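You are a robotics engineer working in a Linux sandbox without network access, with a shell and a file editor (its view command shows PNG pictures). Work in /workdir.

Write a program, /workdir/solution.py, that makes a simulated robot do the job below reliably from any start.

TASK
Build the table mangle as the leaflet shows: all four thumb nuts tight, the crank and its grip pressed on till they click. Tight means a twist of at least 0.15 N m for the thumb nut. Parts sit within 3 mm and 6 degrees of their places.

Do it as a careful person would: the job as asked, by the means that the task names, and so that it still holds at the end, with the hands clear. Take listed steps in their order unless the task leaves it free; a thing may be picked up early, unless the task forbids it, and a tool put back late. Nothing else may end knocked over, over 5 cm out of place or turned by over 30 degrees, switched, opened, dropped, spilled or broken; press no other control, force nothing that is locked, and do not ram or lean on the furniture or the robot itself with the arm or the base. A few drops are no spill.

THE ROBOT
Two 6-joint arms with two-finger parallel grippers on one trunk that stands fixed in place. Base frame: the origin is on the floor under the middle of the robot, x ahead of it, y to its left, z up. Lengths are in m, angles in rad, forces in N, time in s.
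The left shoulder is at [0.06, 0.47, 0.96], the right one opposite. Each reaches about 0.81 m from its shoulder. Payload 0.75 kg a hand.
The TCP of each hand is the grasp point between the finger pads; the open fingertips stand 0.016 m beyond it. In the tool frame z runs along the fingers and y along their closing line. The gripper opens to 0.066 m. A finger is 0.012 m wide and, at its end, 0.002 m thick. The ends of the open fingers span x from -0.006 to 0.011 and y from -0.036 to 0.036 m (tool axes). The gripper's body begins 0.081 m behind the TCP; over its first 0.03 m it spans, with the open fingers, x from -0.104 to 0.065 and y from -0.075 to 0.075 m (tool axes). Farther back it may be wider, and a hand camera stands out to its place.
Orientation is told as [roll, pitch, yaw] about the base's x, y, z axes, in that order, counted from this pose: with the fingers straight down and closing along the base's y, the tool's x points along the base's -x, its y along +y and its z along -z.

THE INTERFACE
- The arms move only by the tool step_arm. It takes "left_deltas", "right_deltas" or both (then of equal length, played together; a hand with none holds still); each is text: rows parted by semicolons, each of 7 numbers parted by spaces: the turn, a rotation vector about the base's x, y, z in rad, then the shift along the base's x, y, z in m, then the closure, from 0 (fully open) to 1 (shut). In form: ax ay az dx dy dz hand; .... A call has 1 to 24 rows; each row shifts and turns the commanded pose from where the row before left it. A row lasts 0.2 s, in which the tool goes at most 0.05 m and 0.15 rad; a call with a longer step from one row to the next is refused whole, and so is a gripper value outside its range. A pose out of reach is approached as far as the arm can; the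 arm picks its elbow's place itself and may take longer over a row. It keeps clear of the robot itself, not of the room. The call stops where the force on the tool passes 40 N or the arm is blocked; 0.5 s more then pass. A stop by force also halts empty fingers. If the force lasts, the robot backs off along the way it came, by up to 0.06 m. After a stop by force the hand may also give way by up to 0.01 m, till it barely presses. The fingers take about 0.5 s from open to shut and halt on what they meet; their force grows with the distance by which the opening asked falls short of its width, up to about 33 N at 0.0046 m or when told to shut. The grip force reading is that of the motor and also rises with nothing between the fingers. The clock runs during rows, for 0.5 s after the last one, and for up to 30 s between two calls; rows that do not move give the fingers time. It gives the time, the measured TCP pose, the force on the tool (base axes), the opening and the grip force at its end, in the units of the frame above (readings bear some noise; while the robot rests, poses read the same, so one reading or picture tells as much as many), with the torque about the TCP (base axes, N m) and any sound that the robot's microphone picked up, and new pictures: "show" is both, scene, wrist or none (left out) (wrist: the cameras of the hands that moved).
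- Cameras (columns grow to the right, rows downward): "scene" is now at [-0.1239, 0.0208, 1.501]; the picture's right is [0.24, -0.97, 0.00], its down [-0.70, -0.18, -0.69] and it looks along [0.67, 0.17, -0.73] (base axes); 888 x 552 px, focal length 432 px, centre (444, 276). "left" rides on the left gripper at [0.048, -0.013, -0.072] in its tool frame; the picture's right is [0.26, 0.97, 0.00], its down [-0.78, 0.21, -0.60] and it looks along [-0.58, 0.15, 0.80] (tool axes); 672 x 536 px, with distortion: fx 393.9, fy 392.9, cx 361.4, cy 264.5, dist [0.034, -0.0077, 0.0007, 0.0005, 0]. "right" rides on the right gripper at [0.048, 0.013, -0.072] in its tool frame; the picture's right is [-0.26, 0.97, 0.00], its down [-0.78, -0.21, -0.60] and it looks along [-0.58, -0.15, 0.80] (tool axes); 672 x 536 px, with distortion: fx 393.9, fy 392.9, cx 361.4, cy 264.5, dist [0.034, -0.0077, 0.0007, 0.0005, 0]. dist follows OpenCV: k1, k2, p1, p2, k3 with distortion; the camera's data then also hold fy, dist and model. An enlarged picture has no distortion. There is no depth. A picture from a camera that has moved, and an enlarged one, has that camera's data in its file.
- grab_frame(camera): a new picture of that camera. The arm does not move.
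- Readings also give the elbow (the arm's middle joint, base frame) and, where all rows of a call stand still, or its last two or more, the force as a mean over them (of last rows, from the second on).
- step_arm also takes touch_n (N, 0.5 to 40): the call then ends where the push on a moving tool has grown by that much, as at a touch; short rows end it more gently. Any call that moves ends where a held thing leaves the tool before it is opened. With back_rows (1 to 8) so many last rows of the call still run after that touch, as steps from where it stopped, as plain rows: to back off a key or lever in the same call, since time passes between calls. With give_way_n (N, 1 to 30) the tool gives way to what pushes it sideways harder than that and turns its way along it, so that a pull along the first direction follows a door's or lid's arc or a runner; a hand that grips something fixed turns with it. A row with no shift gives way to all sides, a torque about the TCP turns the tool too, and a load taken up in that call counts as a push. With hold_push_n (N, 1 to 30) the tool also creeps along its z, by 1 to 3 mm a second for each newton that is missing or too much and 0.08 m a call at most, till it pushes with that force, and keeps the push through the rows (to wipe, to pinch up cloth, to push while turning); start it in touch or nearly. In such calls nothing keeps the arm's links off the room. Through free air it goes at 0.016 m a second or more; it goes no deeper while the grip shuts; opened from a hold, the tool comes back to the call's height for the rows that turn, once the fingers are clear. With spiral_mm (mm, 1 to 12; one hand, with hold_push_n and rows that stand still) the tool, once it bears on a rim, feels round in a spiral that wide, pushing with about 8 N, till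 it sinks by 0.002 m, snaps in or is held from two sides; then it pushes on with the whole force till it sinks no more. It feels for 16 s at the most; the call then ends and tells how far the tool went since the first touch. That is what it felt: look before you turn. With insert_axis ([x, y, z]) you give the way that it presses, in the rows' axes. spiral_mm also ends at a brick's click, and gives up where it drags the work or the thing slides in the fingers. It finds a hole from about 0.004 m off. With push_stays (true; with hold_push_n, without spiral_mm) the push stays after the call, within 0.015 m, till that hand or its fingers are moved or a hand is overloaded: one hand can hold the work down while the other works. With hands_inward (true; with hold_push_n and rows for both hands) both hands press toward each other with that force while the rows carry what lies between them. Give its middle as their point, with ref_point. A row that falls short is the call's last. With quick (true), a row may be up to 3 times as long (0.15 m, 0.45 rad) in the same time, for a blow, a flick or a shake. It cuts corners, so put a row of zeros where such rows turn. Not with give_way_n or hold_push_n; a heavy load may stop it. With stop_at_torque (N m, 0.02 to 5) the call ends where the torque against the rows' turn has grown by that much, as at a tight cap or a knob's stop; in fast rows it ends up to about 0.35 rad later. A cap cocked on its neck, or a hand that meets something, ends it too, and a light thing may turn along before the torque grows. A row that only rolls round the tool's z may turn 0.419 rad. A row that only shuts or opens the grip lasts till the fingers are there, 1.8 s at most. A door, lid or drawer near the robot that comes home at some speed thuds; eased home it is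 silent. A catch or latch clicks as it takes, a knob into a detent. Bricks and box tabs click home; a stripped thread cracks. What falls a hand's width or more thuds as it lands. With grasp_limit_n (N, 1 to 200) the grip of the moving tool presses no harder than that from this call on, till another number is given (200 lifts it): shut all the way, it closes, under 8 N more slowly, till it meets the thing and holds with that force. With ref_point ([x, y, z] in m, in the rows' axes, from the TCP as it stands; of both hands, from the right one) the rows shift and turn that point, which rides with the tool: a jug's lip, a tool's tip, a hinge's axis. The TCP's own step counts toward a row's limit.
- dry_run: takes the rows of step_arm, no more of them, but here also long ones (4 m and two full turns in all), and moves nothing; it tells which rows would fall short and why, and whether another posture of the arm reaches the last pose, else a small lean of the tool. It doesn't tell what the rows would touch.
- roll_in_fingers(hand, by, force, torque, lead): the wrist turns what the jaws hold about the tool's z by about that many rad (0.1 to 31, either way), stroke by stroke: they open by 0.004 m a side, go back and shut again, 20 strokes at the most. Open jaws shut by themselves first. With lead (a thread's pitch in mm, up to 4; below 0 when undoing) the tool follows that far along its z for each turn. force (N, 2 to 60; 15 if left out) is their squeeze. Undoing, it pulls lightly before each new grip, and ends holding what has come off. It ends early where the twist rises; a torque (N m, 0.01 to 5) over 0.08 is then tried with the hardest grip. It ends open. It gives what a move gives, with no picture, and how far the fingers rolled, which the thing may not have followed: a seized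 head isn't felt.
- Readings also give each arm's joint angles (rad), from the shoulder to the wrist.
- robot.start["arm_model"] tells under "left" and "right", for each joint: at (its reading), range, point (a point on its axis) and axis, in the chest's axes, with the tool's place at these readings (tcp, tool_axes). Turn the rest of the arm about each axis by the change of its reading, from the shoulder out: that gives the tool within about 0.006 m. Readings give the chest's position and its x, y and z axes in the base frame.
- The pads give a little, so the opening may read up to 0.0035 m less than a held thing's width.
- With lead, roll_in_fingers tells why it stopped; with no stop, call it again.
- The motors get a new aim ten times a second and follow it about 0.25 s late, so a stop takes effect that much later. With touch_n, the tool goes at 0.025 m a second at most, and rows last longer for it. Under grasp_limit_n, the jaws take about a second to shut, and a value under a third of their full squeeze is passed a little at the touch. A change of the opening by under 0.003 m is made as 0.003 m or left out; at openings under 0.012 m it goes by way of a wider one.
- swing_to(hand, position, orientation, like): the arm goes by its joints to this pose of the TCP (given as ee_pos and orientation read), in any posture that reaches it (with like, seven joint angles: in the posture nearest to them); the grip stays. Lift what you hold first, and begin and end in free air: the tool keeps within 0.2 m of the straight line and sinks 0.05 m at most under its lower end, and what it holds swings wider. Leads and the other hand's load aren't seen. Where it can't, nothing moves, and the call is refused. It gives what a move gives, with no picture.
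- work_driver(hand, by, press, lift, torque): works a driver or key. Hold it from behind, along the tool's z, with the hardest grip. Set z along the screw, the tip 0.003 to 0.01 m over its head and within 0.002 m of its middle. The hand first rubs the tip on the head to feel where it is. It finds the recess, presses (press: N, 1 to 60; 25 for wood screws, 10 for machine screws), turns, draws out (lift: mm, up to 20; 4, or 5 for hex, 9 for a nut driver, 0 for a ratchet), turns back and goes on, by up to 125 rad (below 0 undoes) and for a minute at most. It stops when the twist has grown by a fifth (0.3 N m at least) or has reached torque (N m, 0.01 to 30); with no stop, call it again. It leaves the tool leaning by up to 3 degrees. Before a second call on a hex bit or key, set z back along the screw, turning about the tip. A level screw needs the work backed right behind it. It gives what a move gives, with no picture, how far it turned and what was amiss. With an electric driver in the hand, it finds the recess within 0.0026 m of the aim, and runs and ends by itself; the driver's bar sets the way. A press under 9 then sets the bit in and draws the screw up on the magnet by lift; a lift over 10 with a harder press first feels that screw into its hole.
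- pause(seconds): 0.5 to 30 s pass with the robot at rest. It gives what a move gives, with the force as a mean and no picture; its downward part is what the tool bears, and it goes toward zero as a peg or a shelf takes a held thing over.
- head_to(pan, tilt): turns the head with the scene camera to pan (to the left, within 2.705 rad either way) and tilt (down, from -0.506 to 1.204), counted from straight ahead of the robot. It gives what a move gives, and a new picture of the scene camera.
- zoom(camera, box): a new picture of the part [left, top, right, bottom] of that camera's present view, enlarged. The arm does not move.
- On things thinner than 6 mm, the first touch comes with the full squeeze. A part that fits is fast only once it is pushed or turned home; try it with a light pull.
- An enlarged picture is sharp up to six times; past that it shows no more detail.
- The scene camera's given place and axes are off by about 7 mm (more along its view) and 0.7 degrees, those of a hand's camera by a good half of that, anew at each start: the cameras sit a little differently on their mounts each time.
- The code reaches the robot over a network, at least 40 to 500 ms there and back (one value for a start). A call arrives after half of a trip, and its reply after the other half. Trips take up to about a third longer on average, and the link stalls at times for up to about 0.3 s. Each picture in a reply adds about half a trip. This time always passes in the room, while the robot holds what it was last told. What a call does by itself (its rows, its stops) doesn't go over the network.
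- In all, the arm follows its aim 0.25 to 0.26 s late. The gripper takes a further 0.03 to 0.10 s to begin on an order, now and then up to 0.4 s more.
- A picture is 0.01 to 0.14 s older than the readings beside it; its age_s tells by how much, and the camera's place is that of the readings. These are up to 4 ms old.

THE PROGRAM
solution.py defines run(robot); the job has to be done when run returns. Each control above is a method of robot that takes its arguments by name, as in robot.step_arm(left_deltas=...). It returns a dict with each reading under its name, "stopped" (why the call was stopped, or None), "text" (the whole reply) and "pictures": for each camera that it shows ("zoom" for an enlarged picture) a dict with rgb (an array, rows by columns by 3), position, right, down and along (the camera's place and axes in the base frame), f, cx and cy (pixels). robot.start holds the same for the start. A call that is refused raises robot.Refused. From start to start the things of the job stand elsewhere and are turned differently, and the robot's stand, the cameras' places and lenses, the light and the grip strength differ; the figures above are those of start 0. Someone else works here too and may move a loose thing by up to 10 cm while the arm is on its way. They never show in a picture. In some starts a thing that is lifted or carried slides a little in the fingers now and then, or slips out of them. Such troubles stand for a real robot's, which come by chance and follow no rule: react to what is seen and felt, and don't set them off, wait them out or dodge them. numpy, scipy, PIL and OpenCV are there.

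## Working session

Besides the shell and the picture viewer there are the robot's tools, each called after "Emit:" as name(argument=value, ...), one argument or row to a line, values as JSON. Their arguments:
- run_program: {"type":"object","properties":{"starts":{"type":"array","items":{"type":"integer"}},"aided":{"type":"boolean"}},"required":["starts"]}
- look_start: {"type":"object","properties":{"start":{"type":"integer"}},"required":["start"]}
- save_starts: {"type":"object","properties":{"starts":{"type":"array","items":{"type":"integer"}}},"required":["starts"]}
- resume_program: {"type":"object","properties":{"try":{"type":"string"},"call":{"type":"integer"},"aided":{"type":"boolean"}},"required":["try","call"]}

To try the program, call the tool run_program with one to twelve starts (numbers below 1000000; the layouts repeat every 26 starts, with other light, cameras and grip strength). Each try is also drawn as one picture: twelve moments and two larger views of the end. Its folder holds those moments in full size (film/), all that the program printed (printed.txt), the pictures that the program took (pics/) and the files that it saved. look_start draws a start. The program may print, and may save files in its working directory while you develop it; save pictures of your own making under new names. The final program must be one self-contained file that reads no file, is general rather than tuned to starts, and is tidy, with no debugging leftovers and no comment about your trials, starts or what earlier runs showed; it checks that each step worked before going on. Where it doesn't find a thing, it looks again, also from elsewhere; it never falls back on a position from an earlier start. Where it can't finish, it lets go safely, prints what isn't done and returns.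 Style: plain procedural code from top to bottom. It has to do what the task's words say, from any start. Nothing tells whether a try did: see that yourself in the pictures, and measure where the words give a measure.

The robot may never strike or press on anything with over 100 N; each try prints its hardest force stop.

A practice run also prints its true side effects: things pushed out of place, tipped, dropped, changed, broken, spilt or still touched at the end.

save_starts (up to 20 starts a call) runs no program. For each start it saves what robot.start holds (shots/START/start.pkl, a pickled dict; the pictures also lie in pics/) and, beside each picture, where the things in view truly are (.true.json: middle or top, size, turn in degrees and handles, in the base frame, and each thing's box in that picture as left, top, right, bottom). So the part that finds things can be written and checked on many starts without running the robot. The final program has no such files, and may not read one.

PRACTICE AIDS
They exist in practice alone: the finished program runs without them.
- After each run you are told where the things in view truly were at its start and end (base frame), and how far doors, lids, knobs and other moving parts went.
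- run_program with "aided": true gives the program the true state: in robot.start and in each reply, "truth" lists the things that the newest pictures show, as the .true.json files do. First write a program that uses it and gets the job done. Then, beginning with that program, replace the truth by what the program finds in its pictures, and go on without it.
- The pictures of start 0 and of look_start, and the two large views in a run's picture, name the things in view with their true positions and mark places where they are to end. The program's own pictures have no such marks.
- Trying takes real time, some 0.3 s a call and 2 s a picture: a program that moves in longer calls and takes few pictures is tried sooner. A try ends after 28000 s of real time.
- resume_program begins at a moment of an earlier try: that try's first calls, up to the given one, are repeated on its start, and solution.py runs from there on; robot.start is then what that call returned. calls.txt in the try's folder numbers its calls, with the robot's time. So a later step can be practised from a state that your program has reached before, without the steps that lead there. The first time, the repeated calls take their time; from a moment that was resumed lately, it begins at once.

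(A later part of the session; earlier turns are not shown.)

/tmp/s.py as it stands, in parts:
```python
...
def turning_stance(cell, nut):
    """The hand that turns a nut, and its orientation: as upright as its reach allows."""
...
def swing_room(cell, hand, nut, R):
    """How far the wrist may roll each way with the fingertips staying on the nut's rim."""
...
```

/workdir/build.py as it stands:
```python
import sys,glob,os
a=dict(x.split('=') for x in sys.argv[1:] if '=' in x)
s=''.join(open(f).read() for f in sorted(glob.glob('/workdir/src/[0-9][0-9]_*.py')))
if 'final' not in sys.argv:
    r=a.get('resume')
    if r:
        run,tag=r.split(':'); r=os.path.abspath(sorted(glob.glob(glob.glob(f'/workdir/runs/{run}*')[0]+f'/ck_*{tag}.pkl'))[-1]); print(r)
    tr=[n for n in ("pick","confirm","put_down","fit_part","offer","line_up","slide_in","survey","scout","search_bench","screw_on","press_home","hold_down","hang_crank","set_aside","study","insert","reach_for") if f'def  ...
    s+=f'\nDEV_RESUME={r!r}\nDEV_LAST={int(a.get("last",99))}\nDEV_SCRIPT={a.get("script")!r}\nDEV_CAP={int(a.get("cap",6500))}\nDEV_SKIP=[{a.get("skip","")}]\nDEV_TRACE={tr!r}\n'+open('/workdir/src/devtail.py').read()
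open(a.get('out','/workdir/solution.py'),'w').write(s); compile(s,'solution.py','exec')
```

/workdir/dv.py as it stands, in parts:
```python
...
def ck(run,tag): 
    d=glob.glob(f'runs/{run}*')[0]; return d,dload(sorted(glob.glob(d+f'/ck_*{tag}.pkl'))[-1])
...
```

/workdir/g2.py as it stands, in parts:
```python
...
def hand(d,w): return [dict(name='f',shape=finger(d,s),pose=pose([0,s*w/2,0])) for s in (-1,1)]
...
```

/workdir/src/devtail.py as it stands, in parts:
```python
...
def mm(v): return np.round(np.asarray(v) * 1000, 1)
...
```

```bash
cd /workdir && cat src/84_crank.py && cat src/85_mount.py
```

```text
# ---------------------------------------------------------------- the crank's swing

def play_of(thing):
    """The covariance of a mounted thing's step. The crank may also swing round its hub."""
    if thing["name"] != "crank":
        return 25 * BASE_DRIFT if thing["name"] == "base" else spread((0.5, 0.5, 0.2), 0.4)
    axis = thing["pose"][:3, 1]
    swing = np.r_[np.cross(axis, middle_of(thing) - thing["pose"][:3, 3]), axis] * 3 * DEG
    return spread((0.5, 1.2, 0.5), 0.5) + np.outer(swing, swing)


def crank_seat(cell):
    """The crank's pose on the drive roller, its arm hanging straight down."""
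    roller_pose = cell["mounted"]["drive roller", 0]["pose"]
    return pose(carry(roller_pose, -115 * MM * Y), turn_between(Y, roller_pose[:3, 1]))


def swing_of(crank):
    return np.arctan2(crank["pose"][0, 2], crank["pose"][2, 2])


def swung(crank, angle):
    """The crank, turned on round its hub by an angle."""
    crank = dict(crank, pose=crank["pose"] @ pose(R=turn(angle * Y)))
    return dict(crank, cov=play_of(crank))


def side_stances():
    """Orientations of the tool whose fingers close across the rollers' axis, and how far each tilts along that axis."""
    return [(turn(lean * Y) @ turn(tilt * X) @ turn(side * np.pi / 2 * Z) @ FINGERS_DOWN, tilt, side)
            for lean, tilt, side in product(np.arange(-70, 61, 5) * DEG, np.arange(0, 85, 7) * DEG, BOTH)]


def find_swing(cell, crank):
    """Finds from the side and from the head how the mounted crank stands: where it and the mangle behind it explain most edges."""
    hand, hanging = cell["hands"]["right"], dict(crank, pose=crank_seat(cell))
    turns = [(R, 4 * angle_between(R @ hand["mount"][:3, 2], Y - 0.25 * Z) ** 2) for R, _, _ in side_stances()]
    side_view = scout(cell, hand, carry(hanging["pose"], -22 * MM * Y), 0.2, turns)
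    views = [dict(mangle_view(cell, (-180, -20)), screens=screens_of(cell)[3:])] + [side_view] * bool(side_view)
    built = [thing for thing in without(cell["things"], crank) if thing.get("mounted") or thing["name"] == "base"]
    others = without(cell["things"], crank, *built) + screens_of(cell)[:3]
    fits = sorted((match(views, [swung(hanging, angle)], built + others, None, (6, 4), gap=4.0) for angle in np.arange(-180, 180, 4) * DEG), key=evidence)
    fit = max(fits[-24:], key=lambda fit: evidence(match(views, fit["things"] + fixed(built), others, None, (4,), gap=4.0)) - 0.3 * fit["strain"])
    crank.update(pose=fit["things"][0]["pose"], cov=fit["covs"][1] + 0.1 * play_of(fit["things"][0]), score=fit["score"])


def crank_stance(cell, crank, handle, width):
    """A hand, the crank's poses along its arc toward the bottom, and the tool's poses that carry its handle there."""
    obstacles, swing = without(cell["things"], crank) + screens_of(cell)[:3], swing_of(crank)
    for part_way, room in ((1, 2.5 * MM), (0.5, 2.5 * MM), (1, MM), (0.5, MM), (0.25, MM)):
        stages, options = [swung(crank, -share * swing) for share in np.linspace(0, part_way, 3 + int(part_way * abs(swing) / 0.1))], []
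        for hand, (R, tilt, side) in product(cell["hands"].values(), side_stances()):
            poses = np.array([pose(carry(stage["pose"], handle) + R @ (4 * MM * Z - TIP), R) for stage in stages])
            options.append((posture_cost(hand, np.r_[poses, backed(poses[[0, -1]], HOVER)], 0).max() + abs(tilt - 0.5) - 0.3 * side, hand, poses))
        for cost, hand, poses in sorted(options, key=lambda option: option[0]):
            if cost < NEVER and all(room_at(hand, T, width + 8 * MM, obstacles + [stage]) > room for T, stage in zip(poses, stages)):
                return hand, stages, poses
    return None, None, None


def hang_crank(cell, tolerance):
    """Turns the crank by its pin, or by its grip, till its arm points straight down. False if it doesn't get there."""
    crank = cell["mounted"]["crank", 0]
    handle, width = ((PIN - 26 * Y) * MM, 22 * MM) if ("grip", 0) in cell["mounted"] else ((PIN - 17 * Y) * MM, 8 * MM)
    for _ in range(5):
        hand, stages, poses = crank_stance(cell, crank, handle, width) if abs(swing_of(crank)) > tolerance else (None, None, None)
        if hand is None:
            break
        crank["cov"] = play_of(crank)
        if reach_for(cell, hand, crank, inverse(crank["pose"]) @ poses[0], width):
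            opening, start = hand["width"], carry(crank["pose"], handle)
            angles = np.linspace(0, swing_of(stages[-1]) - swing_of(crank), len(stages))[1:]
            set_fingers(cell, hand, width - 3 * MM)
            arc = [pose(carry(swung(crank, angle)["pose"], handle) - start) @ tool(hand) for angle in angles]
            trace(cell, hand, arc, contact=True)
            settle(cell, hand, arc[-1], 0.8 * MM, TIP, 0.005, Y)
            let_go(cell, hand, opening)
            crank.update(swung(crank, angles[-1]))
            withdraw(cell, hand)
        find_swing(cell, crank)
    return abs(swing_of(crank)) <= tolerance


# ---------------------------------------------------------------- pressing the crank and its grip home

# In mm: the middle of each one's outer face, and how wide the fingers stand to press on it, clear of the crank's bore.
FACES = {"crank": (np.array([0, -22, 0]), 13), "grip": (np.array([0, -40, 0]), 4)}


def on_face(part, R, gap):
    """The tool's pose, turned by R, that has its fingertips so far off a part's outer face."""
    leading = TIP + 5 * MM * X * np.clip(4 * R[1, 0], -1, 1)
    return pose(carry(part["pose"], FACES[part["name"]][0] * MM - gap * Y) - R @ leading, R)


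def pressing_stance(cell, part):
    """The hand that presses on a part's outer face, and its orientation: as nearly along the axis as its reach allows."""
    obstacles, width, options = without(cell["things"], part) + screens_of(cell)[:3], FACES[part["name"]][1] * MM, []
    for hand, (R, tilt, _) in product(cell["hands"].values(), side_stances()):
        poses = np.array([on_face(part, R, gap * MM) for gap in (-12, 5, 30)])
        options.append((posture_cost(hand, poses, 0).max() - 4 * np.sin(tilt), hand, R, poses))
    for cost, hand, R, poses in sorted(options, key=lambda option: option[0]):
        if cost < NEVER / 2 and room_at(hand, poses[1], width, [part]) > 3.5 * MM and all(room_at(hand, T, width, obstacles) > 3 * MM for T in poses[1:]):
            return hand, R
    return None, None


def hold_down(cell, hand):
    """Sets a hand's fingertips on the top bar and presses, so that the mangle can't slide."""
    bar, obstacles = cell["mounted"]["top bar", 0], obstacles_for(cell, hand)
    point = middle_of(bar) + np.array([0, -35 * hand["sign"], 13]) * MM
    poses = [pose(point - R @ TIP, R) for R, tilt, _ in side_stances() if tilt == 0]
    for T in sorted(poses, key=lambda T: posture_cost(hand, pose(HOVER * Z) @ T, 0)):
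        if posture_cost(hand, np.array([T, pose(HOVER * Z) @ T]), 0).max() < NEVER and room_at(hand, pose(10 * MM * Z) @ T, 0, obstacles) > 3 * MM:
            set_fingers(cell, hand, 0.0)
            if travel(cell, hand, reachable(hand, pose(HOVER * Z) @ T)) and look(cell, hand):
                glide(cell, hand, pose(8 * MM * Z) @ T)
                settle(cell, hand, pose(6 * MM * Z) @ T, 1.5 * MM)
                glide(cell, hand, T, 3 * MM, contact=True)
                push(cell, hand, -18 * Z, point)
            return


def press(cell, hand, way, point, forces):
    """Presses a point of the tool against the way out of a seat, harder and harder, till the part clicks or gives way too far."""
    start = carry(tool(hand), point)
    for force in forces:
        back = start - carry(tool(hand), point)
        aside = back - way * (back @ way)
        steadying = aside * min(1.2 / MM, 0.3 * force / (norm(aside) + 1e-9))
        if "snap" in cell["sounds"] or back @ way > 22 * MM or not push(cell, hand, steadying - force * way, start - back):
            break
    relax(cell, hand)


def press_home(cell, part, attempts):
    """Presses a part that sits on its pin home with the fingertips. If it resists, the other hand holds the mangle down."""
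    for attempt in range(attempts):
        hand, R = pressing_stance(cell, part) if "snap" not in cell["sounds"] else (None, None)
        if hand is None:
            break
        helper, way = other_hand(cell, hand), -part["pose"][:3, 1]
        park(cell, helper)
        set_fingers(cell, hand, FACES[part["name"]][1] * MM)
        travel(cell, hand, reachable(hand, on_face(part, R, 30 * MM)))
        if attempt:
            mangle_view(cell, (-180, -20))
            part["cov"] = play_of(part) + spread((6 * (part["name"] == "grip"), 1, 1), 0.5)
            hold_down(cell, helper)
        for gap in (30, 12, 4, 4):
            glide(cell, hand, on_face(part, R, gap * MM), 6 * MM)
            look(cell, hand, [part])
        settle(cell, hand, on_face(part, R, 3 * MM), 0.8 * MM, TIP, 0.01, way)
        glide(cell, hand, on_face(part, R, -2 * MM), 2.5 * MM, contact=True)
        press(cell, hand, way, TIP, (range(6, 40, 4), (8, 16, 24, 40), (10, 18, 50))[attempt])
        glide(cell, hand, pose(way * 30 * MM) @ tool(hand), 6 * MM)
        if attempt:
            relax(cell, helper)
            glide(cell, helper, pose(HOVER * Z) @ tool(helper))
    return "snap" in cell["sounds"]


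# ---------------------------------------------------------------- the leaflet's steps

# The part, the side (and the stud) it goes to, and the parts that guide it.
STEPS = (
    [("drip pan", 0, [("base", 0)])]
    + [("frame", side, [("base", 0)]) for side in BOTH]
    + [("lower bearing", side, [("frame", side)]) for side in BOTH]
    + [(name, 0, [("frame", -1), ("frame", 1)]) for name in ("drive roller", "top roller")]
    + [("upper bearing", side, [("frame", side)]) for side in BOTH]
    + [("buffer", side, [("frame", side), ("upper bearing", side)]) for side in BOTH]
    + [("top bar", 0, [("frame", -1), ("frame", 1)])]
    + [("thumb nut", (side, stud), [("frame", side), ("top bar", 0)]) for stud in (1, -1) for side in BOTH]
    + [("crank", 0, [("drive roller", 0)]), ("grip", 0, [("crank", 0)])])

# In mm: how high a part sits on the frames, how far over its seat it enters its guides, where it is
# lined up anew on the way in, and how far over its seat it may be let go, the hand having no room lower down.
HEIGHTS = {"lower bearing": 36, "drive roller": 59.9, "top roller": 99.9, "upper bearing": 101.1, "buffer": 123.9, "top bar": 143}
DEPTHS = {"drip pan": 20, "frame": 20, "lower bearing": 107, "drive roller": 91, "top roller": 51, "upper bearing": 42, "buffer": 19,
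          "top bar": 15, "thumb nut": 7.2, "crank": 18, "grip": 24.3}
HALTS = {"drip pan": [8], "drive roller": [24], "buffer": [11.5]}
SHORTS = {"lower bearing": (36, 44, 54, 0), "upper bearing": (0, 9, 13, 18), "thumb nut": (5.5,), "drip pan": (3,), "top roller": (3,)}
# These have play in their seats, so they are lined up once more just before they are let go.
CENTRED = ("drip pan", "top roller")
PINCH_FORCES = (4, 8, 12)


def seat_of(cell, step):
    """Where a step's part belongs, going by the parts that guide it, and the way out of that seat."""
    name, place, guides = step
    poses = [cell["mounted"][guide]["pose"] for guide in guides]
    if name in ("drip pan", "frame"):
        return poses[0] @ spot(0, 95 * place, 16.2), Z
    if name == "thumb nut":
        return poses[0] @ spot(24 * place[1], 0, 150.8), poses[0][:3, 2]
    if name == "crank":
        return crank_seat(cell), -poses[0][:3, 1]
    if name == "grip":
        return pose(carry(poses[0], PIN * MM), turn_between(Y, poses[0][:3, 1])), -poses[0][:3, 1]
    if place:
        return poses[0] @ spot(0, 0, HEIGHTS[name]), poses[0][:3, 2]
    right, left = (carry(T, 145 * MM * Z) for T in poses)
    return pose((right + left) / 2 * [1, 1, 0] + (16.2 + HEIGHTS[name]) * MM * Z, turn_between(Y, unit((left - right) * [1, 1, 0]))), Z


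def goals_of(cell, step):
    """The poses in which a step's part may be let go. The crank may go on at a swing, but only held by its hub."""
    name, depth = step[0], DEPTHS[step[0]]
    seat, way = seat_of(cell, step)
    turns = KINDS[name]["same"] + ([turn(np.pi * Z) @ R for R in KINDS[name]["same"]] if name == "top roller" else [])
    turns = [(R, 0) for R in turns] + [(turn(side * swing * DEG * Y), 1 + swing / 120) for side in BOTH for swing in range(15, 140, 15) if name == "crank"]
    return [{"pose": pose(way * short * MM) @ seat @ pose(R=R), "way": way, "travel": (depth - short + 25) * MM, "cost": cost + 0.04 * short,
             "short": short * MM, "turn": pose(R=R), "width": 20 * MM * (name == "crank")} for R, cost in turns for short in SHORTS.get(name, [0])]


def height_over(cell, step, part):
    seat, way = seat_of(cell, step)
    return (part["pose"][:3, 3] - seat[:3, 3]) @ way


def aim_for(cell, hand, step, goal, height):
    """The tool's pose that puts the held part so high over its seat."""
    seat, way = seat_of(cell, step)
    return pose(way * height + goal.get("dither", 0)) @ seat @ goal["turn"] @ inverse(hand["grasp"])


def guides_of(cell, step):
    return [cell["mounted"][guide] for guide in step[2]]


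def loosen(guides, factor=1.0):
    """Takes it that mounted parts may have moved within their play."""
    for guide in guides:
        guide["cov"] = play_of(guide) * factor ** 2


def line_up(cell, hand, step, goal, height, tolerance, attempts):
    """Brings the held part in line with its seat, so high over it. False if the part is lost."""
    lever = np.clip(hand["held"]["shape"]["radius"], 0.03, 0.1)
    for attempt in range(attempts):
        target, mouth, way = aim_for(cell, hand, step, goal, height), hand["grasp"][:3, 3], seat_of(cell, step)[1]
        if norm(misfit(hand, target, mouth, lever, way)[1]) < tolerance + attempt * 0.12 * MM + 0.004 * lever:
            break
        settle(cell, hand, target, 0.8 * tolerance + 0.003 * lever, mouth, lever, way)
        if not still_held(cell, hand, guides_of(cell, step)):
            return False
    return True


def offer(cell, hand, step, goal):
    """Brings the held part to just outside its seat's mouth. False if the part is lost."""
    for gap, tolerance in ((12, 4), (3, 0.6)):
        height = (DEPTHS[step[0]] + gap) * MM
        glide(cell, hand, aim_for(cell, hand, step, goal, height), 6 * MM)
        if not still_held(cell, hand, guides_of(cell, step)) or not line_up(cell, hand, step, goal, height, tolerance * MM, 6):
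            return False
    return True


def off_line(cell, step, part):
    """How far the part's mouth lies to the side of the way into its seat."""
    seat, way = seat_of(cell, step)
    return norm(np.cross(part["pose"][:3, 3] - seat[:3, 3], way))


def rub(cell, hand, step, goal, height, radius):
    """Circles the held part round its aim while it bears lightly on a rim, so that it finds the mouth."""
    way, T = seat_of(cell, step)[1], aim_for(cell, hand, step, goal, height)
    shifts = [turn(way * 4 * np.pi * share) @ unit(np.cross(way, X)) * radius * min(1, 3 * share, 8 - 8 * share) for share in np.linspace(0, 1, 21)]
    trace(cell, hand, [pose(shift) @ T for shift in shifts], contact=True)


def slide_to(cell, hand, step, goal, height):
    """Slides the held part in to a height. Where it catches, it is circled, or eased off and tried a little to one side."""
    part, way = hand["held"], seat_of(cell, step)[1]
    pace = 2.5 * MM if height > (DEPTHS[step[0]] - 8) * MM or step[0] in PUSH_FITS else 5 * MM
    for attempt in range(4):
        now = height_over(cell, step, part)
        if attempt % 2:
            rub(cell, hand, step, goal, now - 2.5 * MM, (1 + 0.5 * attempt) * MM)
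        elif attempt:
            goal["tries"] = goal.get("tries", 0) + 1
            goal["dither"] = turn(way * 2.4 * goal["tries"]) @ unit(np.cross(way, X)) * min(0.4 * goal["tries"], 1.2) * MM
            glide(cell, hand, pose(way * 3 * MM) @ tool(hand), 2.5 * MM, contact=True)
            if not still_held(cell, hand, guides_of(cell, step)) or not line_up(cell, hand, step, goal, now + 2.5 * MM, 0.6 * MM, 3):
                return False
        glide(cell, hand, aim_for(cell, hand, step, goal, max(height, now - 10 * MM) - attempt * MM if attempt else height), pace, contact=True)
        if attempt and height_over(cell, step, part) < now - 6 * MM and now - 10 * MM > height:
            glide(cell, hand, aim_for(cell, hand, step, goal, height), pace, contact=True)
        relax(cell, hand)
        if step[0] == "grip":
            loosen(guides_of(cell, step), 1.5)
        if not still_held(cell, hand, guides_of(cell, step)):
            return False
        in_line = off_line(cell, step, part) < (1.3 if step[0] == "thumb nut" else 4.5) * MM
        if height_over(cell, step, part) < height + 4 * MM and in_line or "snap" in cell["sounds"]:
            return True
    return False


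def slide_in(cell, hand, step, goal):
    """Slides the held part from its seat's mouth to where it is to be let go. False if it catches."""
    name, halts = step[0], [halt * MM for halt in HALTS.get(step[0], [])]
    entry, end = (DEPTHS[name] - 10, MM) if name in PUSH_FITS else (DEPTHS[name] - 7, goal["short"] - 1.5 * MM * (name not in CENTRED))
    for height in [h for h in [entry * MM] + halts if h > end] + [end]:
        if not slide_to(cell, hand, step, goal, height):
            return bool(hand["held"]) and name in PUSH_FITS + ("buffer",) and height_over(cell, step, hand["held"]) < (6 if name == "buffer" else 9) * MM
        if height in halts and not line_up(cell, hand, step, goal, height, 0.9 * MM, 2):
            return False
    if name == "thumb nut":
        orbit(cell, hand, hand["held"], 0.7, MM)
    if name in PUSH_FITS:
        press(cell, hand, seat_of(cell, step)[1], hand["grasp"][:3, 3], PINCH_FORCES)
    return name not in CENTRED or line_up(cell, hand, step, goal, end, 0.45 * MM, 6)


def insert(cell, hand, step, goal):
    """Takes the held part to its seat and into it. False if it is lost or doesn't go in."""
    part, guides, depth = hand["held"], guides_of(cell, step), DEPTHS[step[0]]
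    cell["sounds"] = ""
    loosen(guides)
    q = reachable(hand, aim_for(cell, hand, step, goal, (depth + 25) * MM))
    if q is None or not travel(cell, hand, q) or not still_held(cell, hand, guides):
        return False
    for _ in range(2):
        if not offer(cell, hand, step, goal):
            return False
        if slide_in(cell, hand, step, goal):
            return True
        if hand["held"]:
            glide(cell, hand, pose(seat_of(cell, step)[1] * ((depth + 12) * MM - height_over(cell, step, part))) @ tool(hand), 5 * MM)
        loosen(guides, 2.0 if step[0] == "grip" else 1.0)
        if not hand["held"] or not still_held(cell, hand, guides):
            return False
    return False


def misplacement(cell, step, part):
    """The shift and the angle between a part and its seat. A buffer may stand a little high till the bar presses it down."""
    seat, name = seat_of(cell, step)[0], step[0]
    seat = seat @ pose(R=turn(swing_of(part) * Y)) if name == "crank" else seat
    turns = [np.eye(3)] + [turn(np.pi * Z)] * (name == "top roller")
    shift = middle_of(part) - carry(seat, part["shape"]["middle"])
    shift[2] -= np.clip(shift[2], 0, 4 * MM) * (name == "buffer")
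    return shift, min(turn_apart(name, part["pose"][:3, :3], seat[:3, :3] @ R) for R in turns)


def seated(cell, step, part):
    """Whether a part that was let go sits well enough to go on. Pan and top roller have play, and are to lie in its middle."""
    (shift, angle), name = misplacement(cell, step, part), step[0]
    part["checks"] = part.get("checks", 0) + 1
    if name == "thumb nut":
        return norm(shift[:2]) < 2.5 * MM and shift[2] < 9 * MM and angle < 10 * DEG
    if name in CENTRED and part["checks"] < 5 and (norm(shift[:2]) > 2.3 * MM if name == "drip pan" else abs(shift[1]) > 1.4 * MM):
        return False
    return name in PUSH_FITS or (norm(shift) < 2.5 * MM and angle < 5 * DEG if part["checks"] < 3 else norm(shift) < 4.5 * MM and angle < 8 * DEG)


def find_in_seat(cell, hand, step, part):
    """Finds where on its way into the seat a part that was let go has stopped. False if the pictures don't show it there."""
    if part["name"] == "crank":
        find_swing(cell, part)
        return part["score"] > 0.25
    view, way = look(cell, hand, [part]), seat_of(cell, step)[1]
    if view and part["score"] < 0.5:
        others = without(cell["things"], part) + bodies(hand, T=tool(hand))[:2]
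        fits = [search(view, [dict(part, pose=pose(way * height * MM) @ part["pose"])], others) for height in np.arange(4, DEPTHS[step[0]] + 4, 4)]
        best = max(fits, key=lambda fit: fit["score"])
        if best["score"] > max(0.45, part["score"] + 0.15):
            part.update(pose=best["things"][0]["pose"], score=best["score"])
    if part["name"] in LONG_PARTS or view is None or part["score"] < 0.35:
        inspect(cell, [part])
    return part["score"] > 0.25


def fit_part(cell, hand, step, goal):
    """Puts the held part into its seat, lets go and checks how it sits."""
    part, name = hand["held"], step[0]
    if not insert(cell, hand, step, goal):
        return False
    let_go(cell, hand, opening_for(hand, tool(hand), hand["pinch"], obstacles_for(cell, hand))[0])
    seat, way = seat_of(cell, step)
    if name in CENTRED:
        part.update(pose=pose(misplacement(cell, step, part)[0] * [1, 1, 0]) @ seat, cov=spread((1.2, 1.5, 1), 0.8))
    elif name == "crank":
        part.update(swung(dict(part, pose=seat), swing_of(part)))
    else:
        part.update(pose=pose(way * 6 * MM * (name == "thumb nut")) @ seat, cov=spread(0.8, 0.8) + np.pad(np.outer(way, way), (0, 3)) * (2 * MM) ** 2)
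    part["mounted"] = name in PUSH_FITS
    withdraw(cell, hand)
    found = find_in_seat(cell, hand, step, part)
    if name in PUSH_FITS:
        part["clicked"] = press_home(cell, part, 3 if found else 1)
    if name == "crank":
        find_swing(cell, part)
    if not found and not part.get("clicked"):
        forget(cell, part)
        return False
    part["mounted"] = seated(cell, step, part)
    if part["mounted"] and name == "thumb nut" and not screw_on(cell, part) and not screw_on(cell, part):
        part["mounted"] = height_over(cell, step, part) < 4.8 * MM
    if part["mounted"]:
        part["cov"] = play_of(part)
        cell["mounted"][step[:2]] = part
    part["astray"] = not part["mounted"]
    return part["mounted"]


def is_doubtful(part):
    """Whether a loose part needs a closer look: it leans, showed poorly, or has eluded the fingers again and again."""
    misses = len(part.get("failed", []))
    if misses >= part.get("patience", 2):
        part.update(patience=misses + 2, studied=False, rating=0.0)
    return not part.get("studied") and not part.get("astray") and (part["leaning"] or part["rating"] < (0.4 if part["shape"]["radius"] < 0.05 else 0.3))


def do_step(cell, step):
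    """Fetches a step's part and mounts it, trying again where something goes amiss."""
    name, setbacks = step[0], 0
    if name == "grip":
        hang_crank(cell, 10 * DEG)
    for _ in range(30):
        holder = next((hand for hand in cell["hands"].values() if hand["held"]), None)
        if not loose_parts(cell, name):
            search_bench(cell, name)
        parts = [holder["held"]] if holder else [part for part in loose_parts(cell, name) if part.get("astray")] or loose_parts(cell, name)
        routes = [(route, part) for part in parts for route in [plan(cell, part, goals_of(cell, step))] if route]
        route, part = min(routes, key=lambda option: option[0]["cost"] + option[1]["leaning"], default=(None, None))
        doubtful = [] if holder else [part for part in ([part] if route else parts) if is_doubtful(part)]
        if doubtful:
            study(cell, doubtful[0])
        elif route and not holder:
            pick(cell, part, route)
        elif route and "turn" not in route["stop"]:
            put_down(cell, holder, route["stop"]["pose"])
        elif route and fit_part(cell, holder, step, route["stop"]):
            return True
        else:
            setbacks += 1
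            if setbacks > 5:
                break
            if holder and holder["held"] and (not route or setbacks == 3):
                set_aside(cell, holder)
            elif not route and parts:
                study(cell, parts[setbacks % len(parts)])
    return False


def finish(cell):
    """Hangs the crank, goes back to nuts that didn't get tight and looks the mangle over. Gives what is amiss."""
    crank, parts = cell["mounted"]["crank", 0], [cell["mounted"][step[:2]] for step in STEPS[:-1]]
    forget(cell, cell["mounted"]["grip", 0])
    crank["shape"] = SHAPES["crank with grip"]
    find_swing(cell, crank)
    amiss = ["the crank doesn't hang down"] * (not hang_crank(cell, 3 * DEG))
    amiss += ["the %s didn't click" % name for name in PUSH_FITS if not cell["mounted"][name, 0]["clicked"]]
    amiss += ["a thumb nut isn't tight" for nut in parts if not nut.get("tight", True) and not screw_on(cell, nut)]
    inspect(cell, parts)
    for step, part in zip(STEPS, parts):
        shift, angle = misplacement(cell, step, part)
        amiss += ["the %s seems to sit off its place" % step[0]] * bool(norm(shift) > 3 * MM or angle > 6 * DEG)
    return amiss
```

```bash
cd /workdir && cat w54.py && timeout 500 python w54.py; cat dv.py
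```

```text
from dv import *
d,s=ck('031_start170','end'); cell=s['cell']; hand=[h for h in cell['hands'].values() if h['held']][0]; part=hand['held']; print(part['name'],pstr(part['pose']),pstr(tool(hand)),pstr(hand['grasp']))
obstacles=obstacles_for(cell,hand); print([mm(p) for p in free_spots(cell,part,obstacles)])
frame [ 12.4 -95.5  56.6] [   3.9   -1.7 -179.3] [ 19.6 -93.7 149.6] [135.1   1.5 118.8] [-93.2   0.5   4.7] [ 0.3 99.9 -0.3]
[array([   5., -205.,    0.]), array([-135., -165.,    0.]), array([  -5., -245.,    0.]), array([-145.,  315.,    0.]), array([ -35., -265.,    0.])]
from dev import *
import time
os.system('python build.py out=/tmp/s.py'); V={}; exec(open('/tmp/s.py').read(),V); globals().update({k:v for k,v in V.items() if k[0]!='_'})
def ck(run,tag): 
    d=glob.glob(f'runs/{run}*')[0]; return d,dload(sorted(glob.glob(d+f'/ck_*{tag}.pkl'))[-1])
def pics(d): return sorted(glob.glob(d+'/pics/*.png'),key=lambda f:int(os.path.basename(f).split('_')[0]))
```

```bash
cd /workdir && cat > w55.py <<'E'
from dv import *
for run in ('031_start156','031_start174','031_start181'):
    d,s=ck(run,'end'); cell=s['cell']
    for k,n in cell['mounted'].items():
        if k[0]=='thumb nut':
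            t=time.time(); hand,R=turning_stance(cell,n)
            print(run,k,mm(n['pose'][:3,3]),hand and hand['sign'],R is not None and np.degrees(np.arccos(-R[2,2])).round(1),R is not None and swing_room(cell,hand,n,R).round(2),round(time.time()-t,1))
E
timeout 550 python w55.py; cat src/devtail.py | head -120
```

```text
# ================= DEV ONLY =================
import pickle, time, traceback, copy
from PIL import Image, ImageDraw
np.set_printoptions(precision=1, suppress=True, linewidth=220)
DEV = {"calls": 0, "time": 0, "depth": 0, "moves": [], "n": 0, "last": None, "t0": time.time()}
def dlog(*a):
    with open("log.txt", "a") as f: print("%4d %4.0f %s" % (DEV["calls"], DEV["time"], " " * DEV["depth"]), *a, file=f)
class Counted:
    def __init__(s, robot): s.r, s.start, s.Refused = robot, robot.start, robot.Refused
    def __getattr__(s, name):
        def call(**kw):
            if time.time() - DEV["t0"] > DEV_CAP: raise RuntimeError("time cap")
            r = getattr(s.r, name)(**kw); DEV["calls"] += 1; DEV["time"] = r.get("time", DEV["time"]); DEV["last"] = r
            if r.get("stopped"): dlog("STOPPED", name, r["stopped"])
            extra = [l for l in r.get("text", "").split("\n") if l and not l.startswith(("time", "left", "right", "chest", "head pan", "stopped", "stops so far"))]
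            if extra and name not in ("grab_frame", "zoom"): dlog("TEXT", name, " | ".join(extra)[:400])
            return r
        return call
def strip(cell):
    shapes = {id(v): k for k, v in SHAPES.items()}
    class P(pickle.Pickler):
        def persistent_id(s, o): return shapes.get(id(o)) if isinstance(o, dict) else "robot" if isinstance(o, Counted) else None
    return P
def dsave(cell, tag, **more):
    with open("ck_%04d_%s.pkl" % (DEV["calls"], tag), "wb") as f: strip(cell)(f).dump(dict(more, cell=cell, calls=DEV["calls"]))
def dload(path, robot=None):
    class U(pickle.Unpickler):
        def persistent_load(s, k): return robot if k == "robot" else SHAPES[k]
    return U(open(path, "rb")).load()
def mm(v): return np.round(np.asarray(v) * 1000, 1)
def pstr(T): return "%s %s" % (mm(T[:3, 3]), np.round(turn_vector(T[:3, :3]) / DEG, 1))
def wrap(name, before=None, after=None):
    inner = globals()[name]
    def outer(*a, **k):
        c = before(*a, **k) if before else None
        DEV["depth"] += 1; t = time.process_time()
        try: r = inner(*a, **k)
        finally: DEV["depth"] -= 1
        if after: after(r, c, time.process_time() - t, *a, **k)
        return r
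    globals()[name] = outer
def draw(view, things, others, name):
    im = Image.fromarray(view["rgb"]); d = ImageDraw.Draw(im); pts, _, _, own = visible_edges(view, things, others, 5.0)
    for (u, v), o in zip(project(view, pts)[0], own): d.point([(u + .5, v + .5), (u + 1.5, v + .5)], fill=(255, 0, 255) if things[o].get("rides") else (0, 255, 255))
    im.save(name, quality=88)
def _look(r, c, t, cell, hand, focus=()):
    if r is None: return dlog("look", hand["side"], "LOST")
    s = step_of(tool(hand) @ inverse(c[0]), c[0][:3, 3]); held = hand["held"]; txt = ""
    if held:
        g = step_of(hand["grasp"] @ inverse(c[1]), carry(c[1], held["shape"]["middle"])); txt = "| held %.2f/%d %s %s" % (held["score"], held["count"], mm(g[:3]), g[3:] / DEG)
    for f, p in zip(focus, c[2]):
        g = step_of(f["pose"] @ inverse(p), middle_of(f)); txt += " | %s %.2f/%d %s %s" % (f["name"][:9], f["score"], f["count"], mm(g[:3]), g[3:] / DEG)
    dlog("look", hand["side"][0], "%.1fs" % t, mm(s[:3]), s[3:] / DEG, txt)
    os.makedirs("ov", exist_ok=True); draw(r, cell["things"] + bodies(hand, T=tool(hand))[:2], screens_of(cell, hand), "ov/%04d.jpg" % DEV["calls"])
def _prelook(cell, hand, focus):
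    os.makedirs("lk", exist_ok=True)
    with open("lk/%04d.pkl" % (DEV["calls"] + 1), "wb") as f: strip(cell)(f).dump(dict(cell=cell, hand=hand, focus=focus))
wrap("pressing_stance", None, lambda r, c, t, cell, part: dlog("stance", r[0] and (r[0]["side"], np.round(r[1][:, 2] * 10), np.round(r[1][:, 0] * 10))))
wrap("look", lambda cell, hand, focus=(): (_prelook(cell, hand, focus) or tool(hand), hand.get("grasp"), [f["pose"] for f in focus]), _look)
def _follow(r, c, t, cell, hand, path, contact=False, again=2):
    DEV["moves"].append(dict(c, side=hand["side"], path=np.array(path), end=hand["q"].copy(), contact=contact, call=DEV["calls"], read=hand["read"], held=hand["held"] and hand["held"]["name"]))
    A, B = links(hand, path[-1])[2], links(hand, hand["q"])[2]
    if len(path) > 1 or contact: dlog("move", hand["side"][0], len(path), "by", mm(A[:3, 3] - links(hand, c["q"])[2][:3, 3]), "miss", mm(B[:3, 3] - A[:3, 3]), "F", r[hand["side"] + "_contact_force"], "C" * contact)
wrap("follow", lambda cell, hand, *a, **k: dict(q=hand["q"].copy(), aim=hand["aim"].copy(), way=hand["way"].copy(), fr=friction_of(hand, hand["q"])), _follow)
wrap("settle", lambda cell, hand, goal, tol, point=TIP, lever=0.03, loose=Z: (DEV["calls"], misfit(hand, goal, point, lever, loose)[1]), lambda r, c, t, *a, **k: dlog("settle", mm(c[1]), "->", mm(r), "in", DEV["calls"] - c[0]))
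wrap("plan", None, lambda r, c, t, cell, part, goals: dlog("plan", part["name"], pstr(part["pose"]), "%.1fs" % t, r and "%s cost %.1f n%d w%.0f z@pick %s z@stop %s %s" % (
    r["hand"]["side"], r["cost"], r["stretches"], r["width"] * 1000, np.round((part["pose"] @ r["grasp"])[:3, 2] * 10), np.round((r["stop"]["pose"] @ r["grasp"])[:3, 2] * 10), "goal" if "turn" in r["stop"] else mm(r["stop"]["pose"][:3, 3]))))
def _found(r, c, t, cell, *a):
    things = cell["things"]
    for x in things[c:]: dlog("found", x["name"], pstr(x["pose"]), "r%.2f" % x["rating"], "lean" * x["leaning"])
    dlog("find %.1fs missing" % t, missing(things))
wrap("find_parts", lambda cell, *a: len(cell["things"]), _found)
wrap("set_fingers", None, lambda r, c, t, cell, hand, w, **k: dlog("fingers", mm(w), "->", mm(hand["width"]), r[hand["side"] + "_gripper_force"]))
wrap("calibrate_mount", lambda cell, hand: hand["mount"], lambda r, c, t, cell, hand: dlog("mount", "%.2f" % hand["mount score"], pstr(inverse(c) @ hand["mount"])))
for _n in DEV_TRACE:
    wrap(_n, (lambda n: lambda *a, **k: dlog(n.upper()))(_n), (lambda n: lambda r, c, t, *a, **k: dlog(n, "=", r if not isinstance(r, dict) else "dict") if r is not None else None)(_n))
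wrap("seated", None, lambda r, c, t, cell, step, part: dlog("seated", r, pstr(part["pose"]), "seat", pstr(seat_of(cell, step)[0])))
wrap("watch_nut", None, lambda r, c, t, cell, hand, nut: dlog("watch", r and mm(r), "in tool", mm(carry(inverse(tool(hand)) @ nut["pose"], 7.5 * MM * Z))))
wrap("wrench", None, lambda r, c, t, *a: dlog("wrench %.2f" % r))
wrap("orbit", None, lambda r, c, t, cell, hand, *a: dlog("orbit tw %.2f w %.1f" % (-hand["wrench"][3:] @ hand["read"][:3, 2], hand["width"] * 1000), np.round(hand["wrench"][:3])))
wrap("turning_stance", None, lambda r, c, t, cell, nut: dlog("stance", r[0] and (r[0]["side"], round(np.degrees(np.arccos(-r[1][2, 2]))))))
wrap("push", None, lambda r, c, t, cell, hand, f, p: dlog("push %.0f" % norm(f), mm(tool(hand)[:3, 3]), np.round(hand["wrench"][:3]), cell["sounds"]))
wrap("slide_to", None, lambda r, c, t, cell, hand, step, goal, h: dlog("slide_to", mm(h), r, hand["held"] and mm((inverse(seat_of(cell, step)[0]) @ hand["held"]["pose"])[:3, 3])))
wrap("inspect", lambda cell, parts: [p["pose"] for p in parts], lambda r, c, t, cell, parts: [dlog("inspect", p["name"], "%.2f" % p["score"], mm(middle_of(p) - carry(T, p["shape"]["middle"])), "at", mm(middle_of(p))) for p, T in zip(parts, c)])
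def _swing(r, c, t, cell, crank):
    dlog("swing %.1f -> %.1f %.2f %.1fs" % (c, swing_of(crank) / DEG, crank["score"], t), "hub", mm(crank["pose"][:3, 3]), "base", pstr(cell["mounted"]["base", 0]["pose"]))
    draw(DEV["head"], cell["things"], screens_of(cell), "ov/%04d.jpg" % DEV["calls"])
wrap("find_swing", lambda cell, crank: swing_of(crank) / DEG, _swing)
wrap("mangle_view", None, lambda r, c, t, *a: DEV.update(head=r))
wrap("rub", None, lambda r, c, t, cell, hand, step, *a: dlog("rub", mm((inverse(seat_of(cell, step)[0]) @ hand["held"]["pose"])[:3, 3])))
def run(robot):
    robot = Counted(robot); first = 0; cell = None
    try:
        if DEV_RESUME:
            ck = dload(DEV_RESUME, robot); cell, first, DEV["calls"] = ck["cell"], ck["index"], ck["calls"]; cell.setdefault("sounds", ""); cell.setdefault("blanks", []); cell["mounted"].setdefault(("base", 0), cell["things"][2])
        else:
            cell = set_up(robot)
        dlog("origin", mm(cell["origin"]))
        if DEV_SCRIPT: return exec(open("/workdir/" + DEV_SCRIPT).read(), dict(globals(), cell=cell, robot=robot))
        for index in range(first, min(DEV_LAST, len(STEPS))):
            if index in DEV_SKIP: continue
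            dsave(cell, "s%02d" % index, index=index); DEV["index"] = index; dlog("=== STEP", index, STEPS[index][:2], "real %.0f cpu %.0f" % (time.time() - DEV["t0"], time.process_time()))
            if not do_step(cell, STEPS[index]):
                print("Not done from", index, STEPS[index][:2]); break
        else:
            dsave(cell, "s%02d" % (index + 1), index=index + 1)
            if index + 1 == len(STEPS):
                STEPS[:] = [s for k, s in enumerate(STEPS) if k not in DEV_SKIP]; dlog("=== STEP 18 finish"); print("AMISS", finish(cell))
        if not any(hand["held"] for hand in cell["hands"].values()):
            for hand in cell["hands"].values(): park(cell, hand)
    except Exception as e:
        dlog(traceback.format_exc()); print("CRASH", repr(e)[:200])
    finally:
        dlog("END real %.0f cpu %.0f" % (time.time() - DEV["t0"], time.process_time())); pickle.dump(DEV["moves"], open("moves.pkl", "wb"))
        if cell: dsave(cell, "end", index=DEV.get("index", 0))Traceback (most recent call last):
  File "/workdir/w55.py", line 7, in <module>
    print(run,k,mm(n['pose'][:3,3]),hand and hand['sign'],R is not None and np.degrees(np.arccos(-R[2,2])).round(1),R is not None and swing_room(cell,hand,n,R).round(2),round(time.time()-t,1))
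                                                                                                                                      ^^^^^^^^^^^^^^^^^^^^^^^^^^^^^^^
AttributeError: 'float' object has no attribute 'round'
```

```bash
cd /workdir && sed -i 's/swing_room(cell,hand,n,R).round(2)/round(swing_room(cell,hand,n,R),2)/' w55.py && timeout 550 python w55.py
```

```text
031_start156 ('thumb nut', (-1, 1)) [ 24.2 -95.3 167.9] -1 48.0 0.25 0.1
031_start156 ('thumb nut', (1, 1)) [ 23.8  94.9 167.2] -1 21.0 0.55 0.1
031_start156 ('thumb nut', (-1, -1)) [-24.5 -95.7 167.8] -1 36.0 0.25 0.1
031_start156 ('thumb nut', (1, -1)) [-24.9  94.8 167.5] -1 9.0 0.8 0.1
031_start174 ('thumb nut', (-1, 1)) [ 23.9 -94.5 168.2] -1 24.0 0.55 0.1
031_start174 ('thumb nut', (1, 1)) [ 23.2  95.3 167.7] -1 0.0 0.8 0.1
031_start174 ('thumb nut', (-1, -1)) [-24.2 -94.4 168.3] -1 15.0 0.8 0.1
031_start174 ('thumb nut', (1, -1)) [-24.1  96.2 167.4] -1 0.0 0.8 0.1
031_start181 ('thumb nut', (-1, 1)) [ 23.1 -94.8 167.9] -1 6.0 0.8 0.1
031_start181 ('thumb nut', (1, 1)) [ 23.8  94.4 167.8] -1 0.0 0.8 0.1
031_start181 ('thumb nut', (-1, -1)) [-24.8 -94.7 167.7] -1 0.0 0.8 0.1
031_start181 ('thumb nut', (1, -1)) [-24.4  94.6 167.8] -1 0.0 0.8 0.1
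```

```bash
cd /workdir && python build.py cap=5400 && df -h /workdir | tail -1
```

```text
/dev/vda        252G  5.9G   76G   8% /
```

Emit:
run_program(
  starts=[208,222,231,211],
)

```text
start 208: the program ran to its end; ended at 3126 s after 1487 calls; force stops 0; side effects: none; picture: runs/032_start208/film.png
truly, at the start (base frame, m): drip pan middle [0.618, -0.075, 0.76], turned -90.0 degrees; side frame middle [0.613, 0.405, 0.829], turned -90.0 degrees; lower bearing middle [0.541, 0.471, 0.761], turned 23.0 degrees; upper bearing middle [0.445, 0.404, 0.766], turned -168.0 degrees; rubber buffer middle [0.473, -0.047, 0.759], turned 48.0 degrees; side frame middle [0.613, 0.48, 0.829], turned -90.0 degrees; lower bearing middle [0.488, 0.474, 0.761], turned -94.0 degrees; upper bearing middle [0.428, 0.48, 0.766], turned -90.0 degrees; rubber buffer middle [0.533, -0.072, 0.759], turned 163.0 degrees; drive roller middle [0.417, 0.141, 0.774], turned 0.0 degrees; top roller middle [0.487, 0.15, 0.774], turned 0.0 degrees; top bar middle [0.528, 0.33, 0.763], turned 0.0 degrees; thumb nut middle [0.394, -0.208, 0.757], turned 5.0 degrees; thumb nut middle [0.524, 0.009, 0.757], turned 42.0 degrees; thumb nut middle [0.503, -0.145, 0.757], turned 124.0 degrees; thumb nut middle [0.394, -0.104, 0.757], turned 98.0 degrees
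truly, at the end (base frame, m): drip pan middle [0.609, 0.15, 0.776], turned -90.0 degrees; side frame middle [0.609, 0.055, 0.845], turned -90.0 degrees; lower bearing middle [0.609, 0.056, 0.813], turned 90.0 degrees; upper bearing middle [0.609, 0.056, 0.883], turned -90.0 degrees; rubber buffer middle [0.609, 0.056, 0.899], turned 90.0 degrees; side frame middle [0.609, 0.245, 0.845], turned -90.0 degrees; lower bearing middle [0.609, 0.245, 0.813], turned -90.0 degrees; upper bearing middle [0.609, 0.245, 0.883], turned 90.0 degrees; rubber buffer middle [0.609, 0.244, 0.899], turned -90.0 degrees; drive roller middle [0.609, 0.142, 0.826], turned 0.0 degrees; top roller middle [0.609, 0.151, 0.866], turned 0.0 degrees; top bar middle [0.608, 0.15, 0.922], turned -90.0 degrees; thumb nut middle [0.585, 0.055, 0.924], turned 92.0 degrees; thumb nut middle [0.633, 0.244, 0.924], turned 40.0 degrees; thumb nut middle [0.585, 0.244, 0.924], turned 144.0 degrees; thumb nut middle [0.633, 0.056, 0.924], turned 163.0 degrees
AMISS []

start 222: the program ran to its end; ended at 2141 s after 1094 calls; force stops 0; side effects: none; picture: runs/032_start222/film.png
truly, at the start (base frame, m): drip pan middle [0.518, -0.025, 0.76], turned -90.0 degrees; side frame middle [0.513, 0.455, 0.829], turned -90.0 degrees; lower bearing middle [0.595, 0.476, 0.756], turned -104.0 degrees; upper bearing middle [0.32, 0.448, 0.766], turned 171.0 degrees; rubber buffer middle [0.432, 0.005, 0.759], turned -6.0 degrees; side frame middle [0.513, 0.53, 0.829], turned -90.0 degrees; lower bearing middle [0.418, 0.465, 0.761], turned 149.0 degrees; upper bearing middle [0.301, 0.555, 0.766], turned -179.0 degrees; rubber buffer middle [0.324, -0.073, 0.759], turned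 -37.0 degrees; drive roller middle [0.317, 0.19, 0.774], turned 0.0 degrees; top roller middle [0.387, 0.2, 0.774], turned 0.0 degrees; top bar middle [0.428, 0.38, 0.763], turned 0.0 degrees; thumb nut middle [0.413, -0.106, 0.757], turned -1.0 degrees; thumb nut middle [0.398, -0.162, 0.757], turned 165.0 degrees; thumb nut middle [0.325, -0.009, 0.757], turned -154.0 degrees; thumb nut middle [0.337, -0.182, 0.75], turned 8.0 degrees
truly, at the end (base frame, m): drip pan middle [0.509, 0.2, 0.776], turned -90.0 degrees; side frame middle [0.509, 0.294, 0.845], turned -90.0 degrees; lower bearing middle [0.509, 0.295, 0.813], turned -90.0 degrees; upper bearing middle [0.51, 0.294, 0.882], turned 89.0 degrees; side frame middle [0.508, 0.105, 0.845], turned -90.0 degrees; lower bearing middle [0.509, 0.105, 0.813], turned -91.0 degrees; upper bearing middle [0.509, 0.104, 0.882], turned -90.0 degrees; rubber buffer middle [0.509, 0.105, 0.898], turned 90.0 degrees; drive roller middle [0.508, 0.191, 0.826], turned 0.0 degrees; top roller middle [0.509, 0.199, 0.866], turned 0.0 degrees; top bar middle [0.509, 0.2, 0.922], turned -90.0 degrees; thumb nut middle [0.533, 0.294, 0.924], turned -27.0 degrees; thumb nut middle [0.484, 0.105, 0.924], turned -1.0 degrees; thumb nut middle [0.532, 0.105, 0.924], turned -166.0 degrees; thumb nut middle [0.556, 0.075, 0.761], turned 107.0 degrees; crank middle [0.487, -0.143, 0.773], turned 168.0 degrees
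Not done from 15 ('thumb nut', (1, -1))

start 231: the program ran to its end; ended at 2314 s after 1276 calls; force stops 1, the hardest at 40 N; side effects: none; picture: runs/032_start231/film.png
truly, at the start (base frame, m): drip pan middle [0.518, -0.125, 0.76], turned -90.0 degrees; side frame middle [0.513, 0.355, 0.829], turned -90.0 degrees; lower bearing middle [0.377, 0.37, 0.761], turned -120.0 degrees; upper bearing middle [0.437, 0.354, 0.766], turned -83.0 degrees; rubber buffer middle [0.33, -0.268, 0.759], turned -89.0 degrees; side frame middle [0.513, 0.43, 0.829], turned -90.0 degrees; lower bearing middle [0.442, 0.415, 0.761], turned 135.0 degrees; upper bearing middle [0.296, 0.447, 0.766], turned -123.0 degrees; rubber buffer middle [0.396, -0.226, 0.759], turned 42.0 degrees; drive roller middle [0.317, 0.091, 0.774], turned 0.0 degrees; top roller middle [0.387, 0.1, 0.774], turned 0.0 degrees; top bar middle [0.428, 0.28, 0.763], turned 0.0 degrees; thumb nut middle [0.373, -0.054, 0.757], turned -103.0 degrees; thumb nut middle [0.371, -0.173, 0.757], turned 163.0 degrees; thumb nut middle [0.619, -0.244, 0.747], turned 162.0 degrees; thumb nut middle [0.29, -0.084, 0.757], turned 5.0 degrees
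truly, at the end (base frame, m): drip pan middle [0.508, 0.1, 0.776], turned -90.0 degrees; side frame middle [0.508, 0.006, 0.845], turned -90.0 degrees; lower bearing middle [0.508, 0.196, 0.813], turned -90.0 degrees; upper bearing middle [0.509, 0.006, 0.882], turned 90.0 degrees; rubber buffer middle [0.508, 0.195, 0.898], turned 90.0 degrees; side frame middle [0.508, 0.195, 0.845], turned -90.0 degrees; lower bearing middle [0.508, 0.005, 0.813], turned 89.0 degrees; upper bearing middle [0.508, 0.195, 0.882], turned -90.0 degrees; rubber buffer middle [0.508, 0.006, 0.898], turned -90.0 degrees; drive roller middle [0.508, 0.093, 0.826], turned 0.0 degrees; top roller middle [0.509, 0.101, 0.866], turned 0.0 degrees; top bar middle [0.507, 0.101, 0.922], turned -90.0 degrees; thumb nut middle [0.532, 0.006, 0.924], turned -148.0 degrees; thumb nut middle [0.471, 0.14, 0.781], turned -42.0 degrees; thumb nut middle [0.484, 0.195, 0.924], turned -58.0 degrees; thumb nut middle [0.532, 0.195, 0.924], turned 35.0 degrees
AMISS ['the thumb nut seems to sit off its place']

start 211: the program ran to its end; ended at 1823 s after 1116 calls; force stops 2, the hardest at 40 N; side effects: none; picture: runs/032_start211/film.png
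truly, at the start (base frame, m): drip pan middle [0.468, 0.025, 0.76], turned -90.0 degrees; side frame middle [0.463, 0.505, 0.829], turned -90.0 degrees; lower bearing middle [0.256, 0.616, 0.761], turned -127.0 degrees; upper bearing middle [0.278, 0.505, 0.766], turned -90.0 degrees; rubber buffer middle [0.368, -0.045, 0.759], turned -7.0 degrees; side frame middle [0.463, 0.58, 0.829], turned -90.0 degrees; lower bearing middle [0.39, 0.609, 0.761], turned -55.0 degrees; upper bearing middle [0.373, 0.555, 0.766], turned -85.0 degrees; rubber buffer middle [0.325, -0.008, 0.759], turned -145.0 degrees; drive roller middle [0.267, 0.24, 0.774], turned 0.0 degrees; top roller middle [0.337, 0.25, 0.774], turned 0.0 degrees; top bar middle [0.378, 0.43, 0.763], turned 0.0 degrees; thumb nut middle [0.239, -0.09, 0.757], turned 75.0 degrees; thumb nut middle [0.373, 0.063, 0.757], turned -62.0 degrees; thumb nut middle [0.283, -0.032, 0.757], turned -90.0 degrees; thumb nut middle [0.385, -0.095, 0.757], turned 128.0 degrees
truly, at the end (base frame, m): drip pan middle [0.458, 0.25, 0.776], turned -90.0 degrees; side frame middle [0.458, 0.155, 0.845], turned -90.0 degrees; lower bearing middle [0.458, 0.345, 0.813], turned -90.0 degrees; upper bearing middle [0.458, 0.345, 0.882], turned -90.0 degrees; rubber buffer middle [0.458, 0.345, 0.898], turned 90.0 degrees; side frame middle [0.458, 0.344, 0.845], turned -90.0 degrees; lower bearing middle [0.458, 0.155, 0.813], turned -90.0 degrees; upper bearing middle [0.458, 0.155, 0.882], turned -90.0 degrees; rubber buffer middle [0.458, 0.155, 0.898], turned -90.0 degrees; drive roller middle [0.459, 0.242, 0.826], turned 0.0 degrees; top roller middle [0.458, 0.251, 0.866], turned 0.0 degrees; top bar middle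 [0.459, 0.25, 0.922], turned -90.0 degrees; thumb nut middle [0.434, 0.155, 0.924], turned 131.0 degrees; thumb nut middle [0.539, 0.179, 0.773], turned -132.0 degrees; thumb nut middle [0.482, 0.344, 0.924], turned 154.0 degrees; crank middle [0.51, -0.106, 0.758], turned 177.0 degrees
Not done from 15 ('thumb nut', (1, -1))
```

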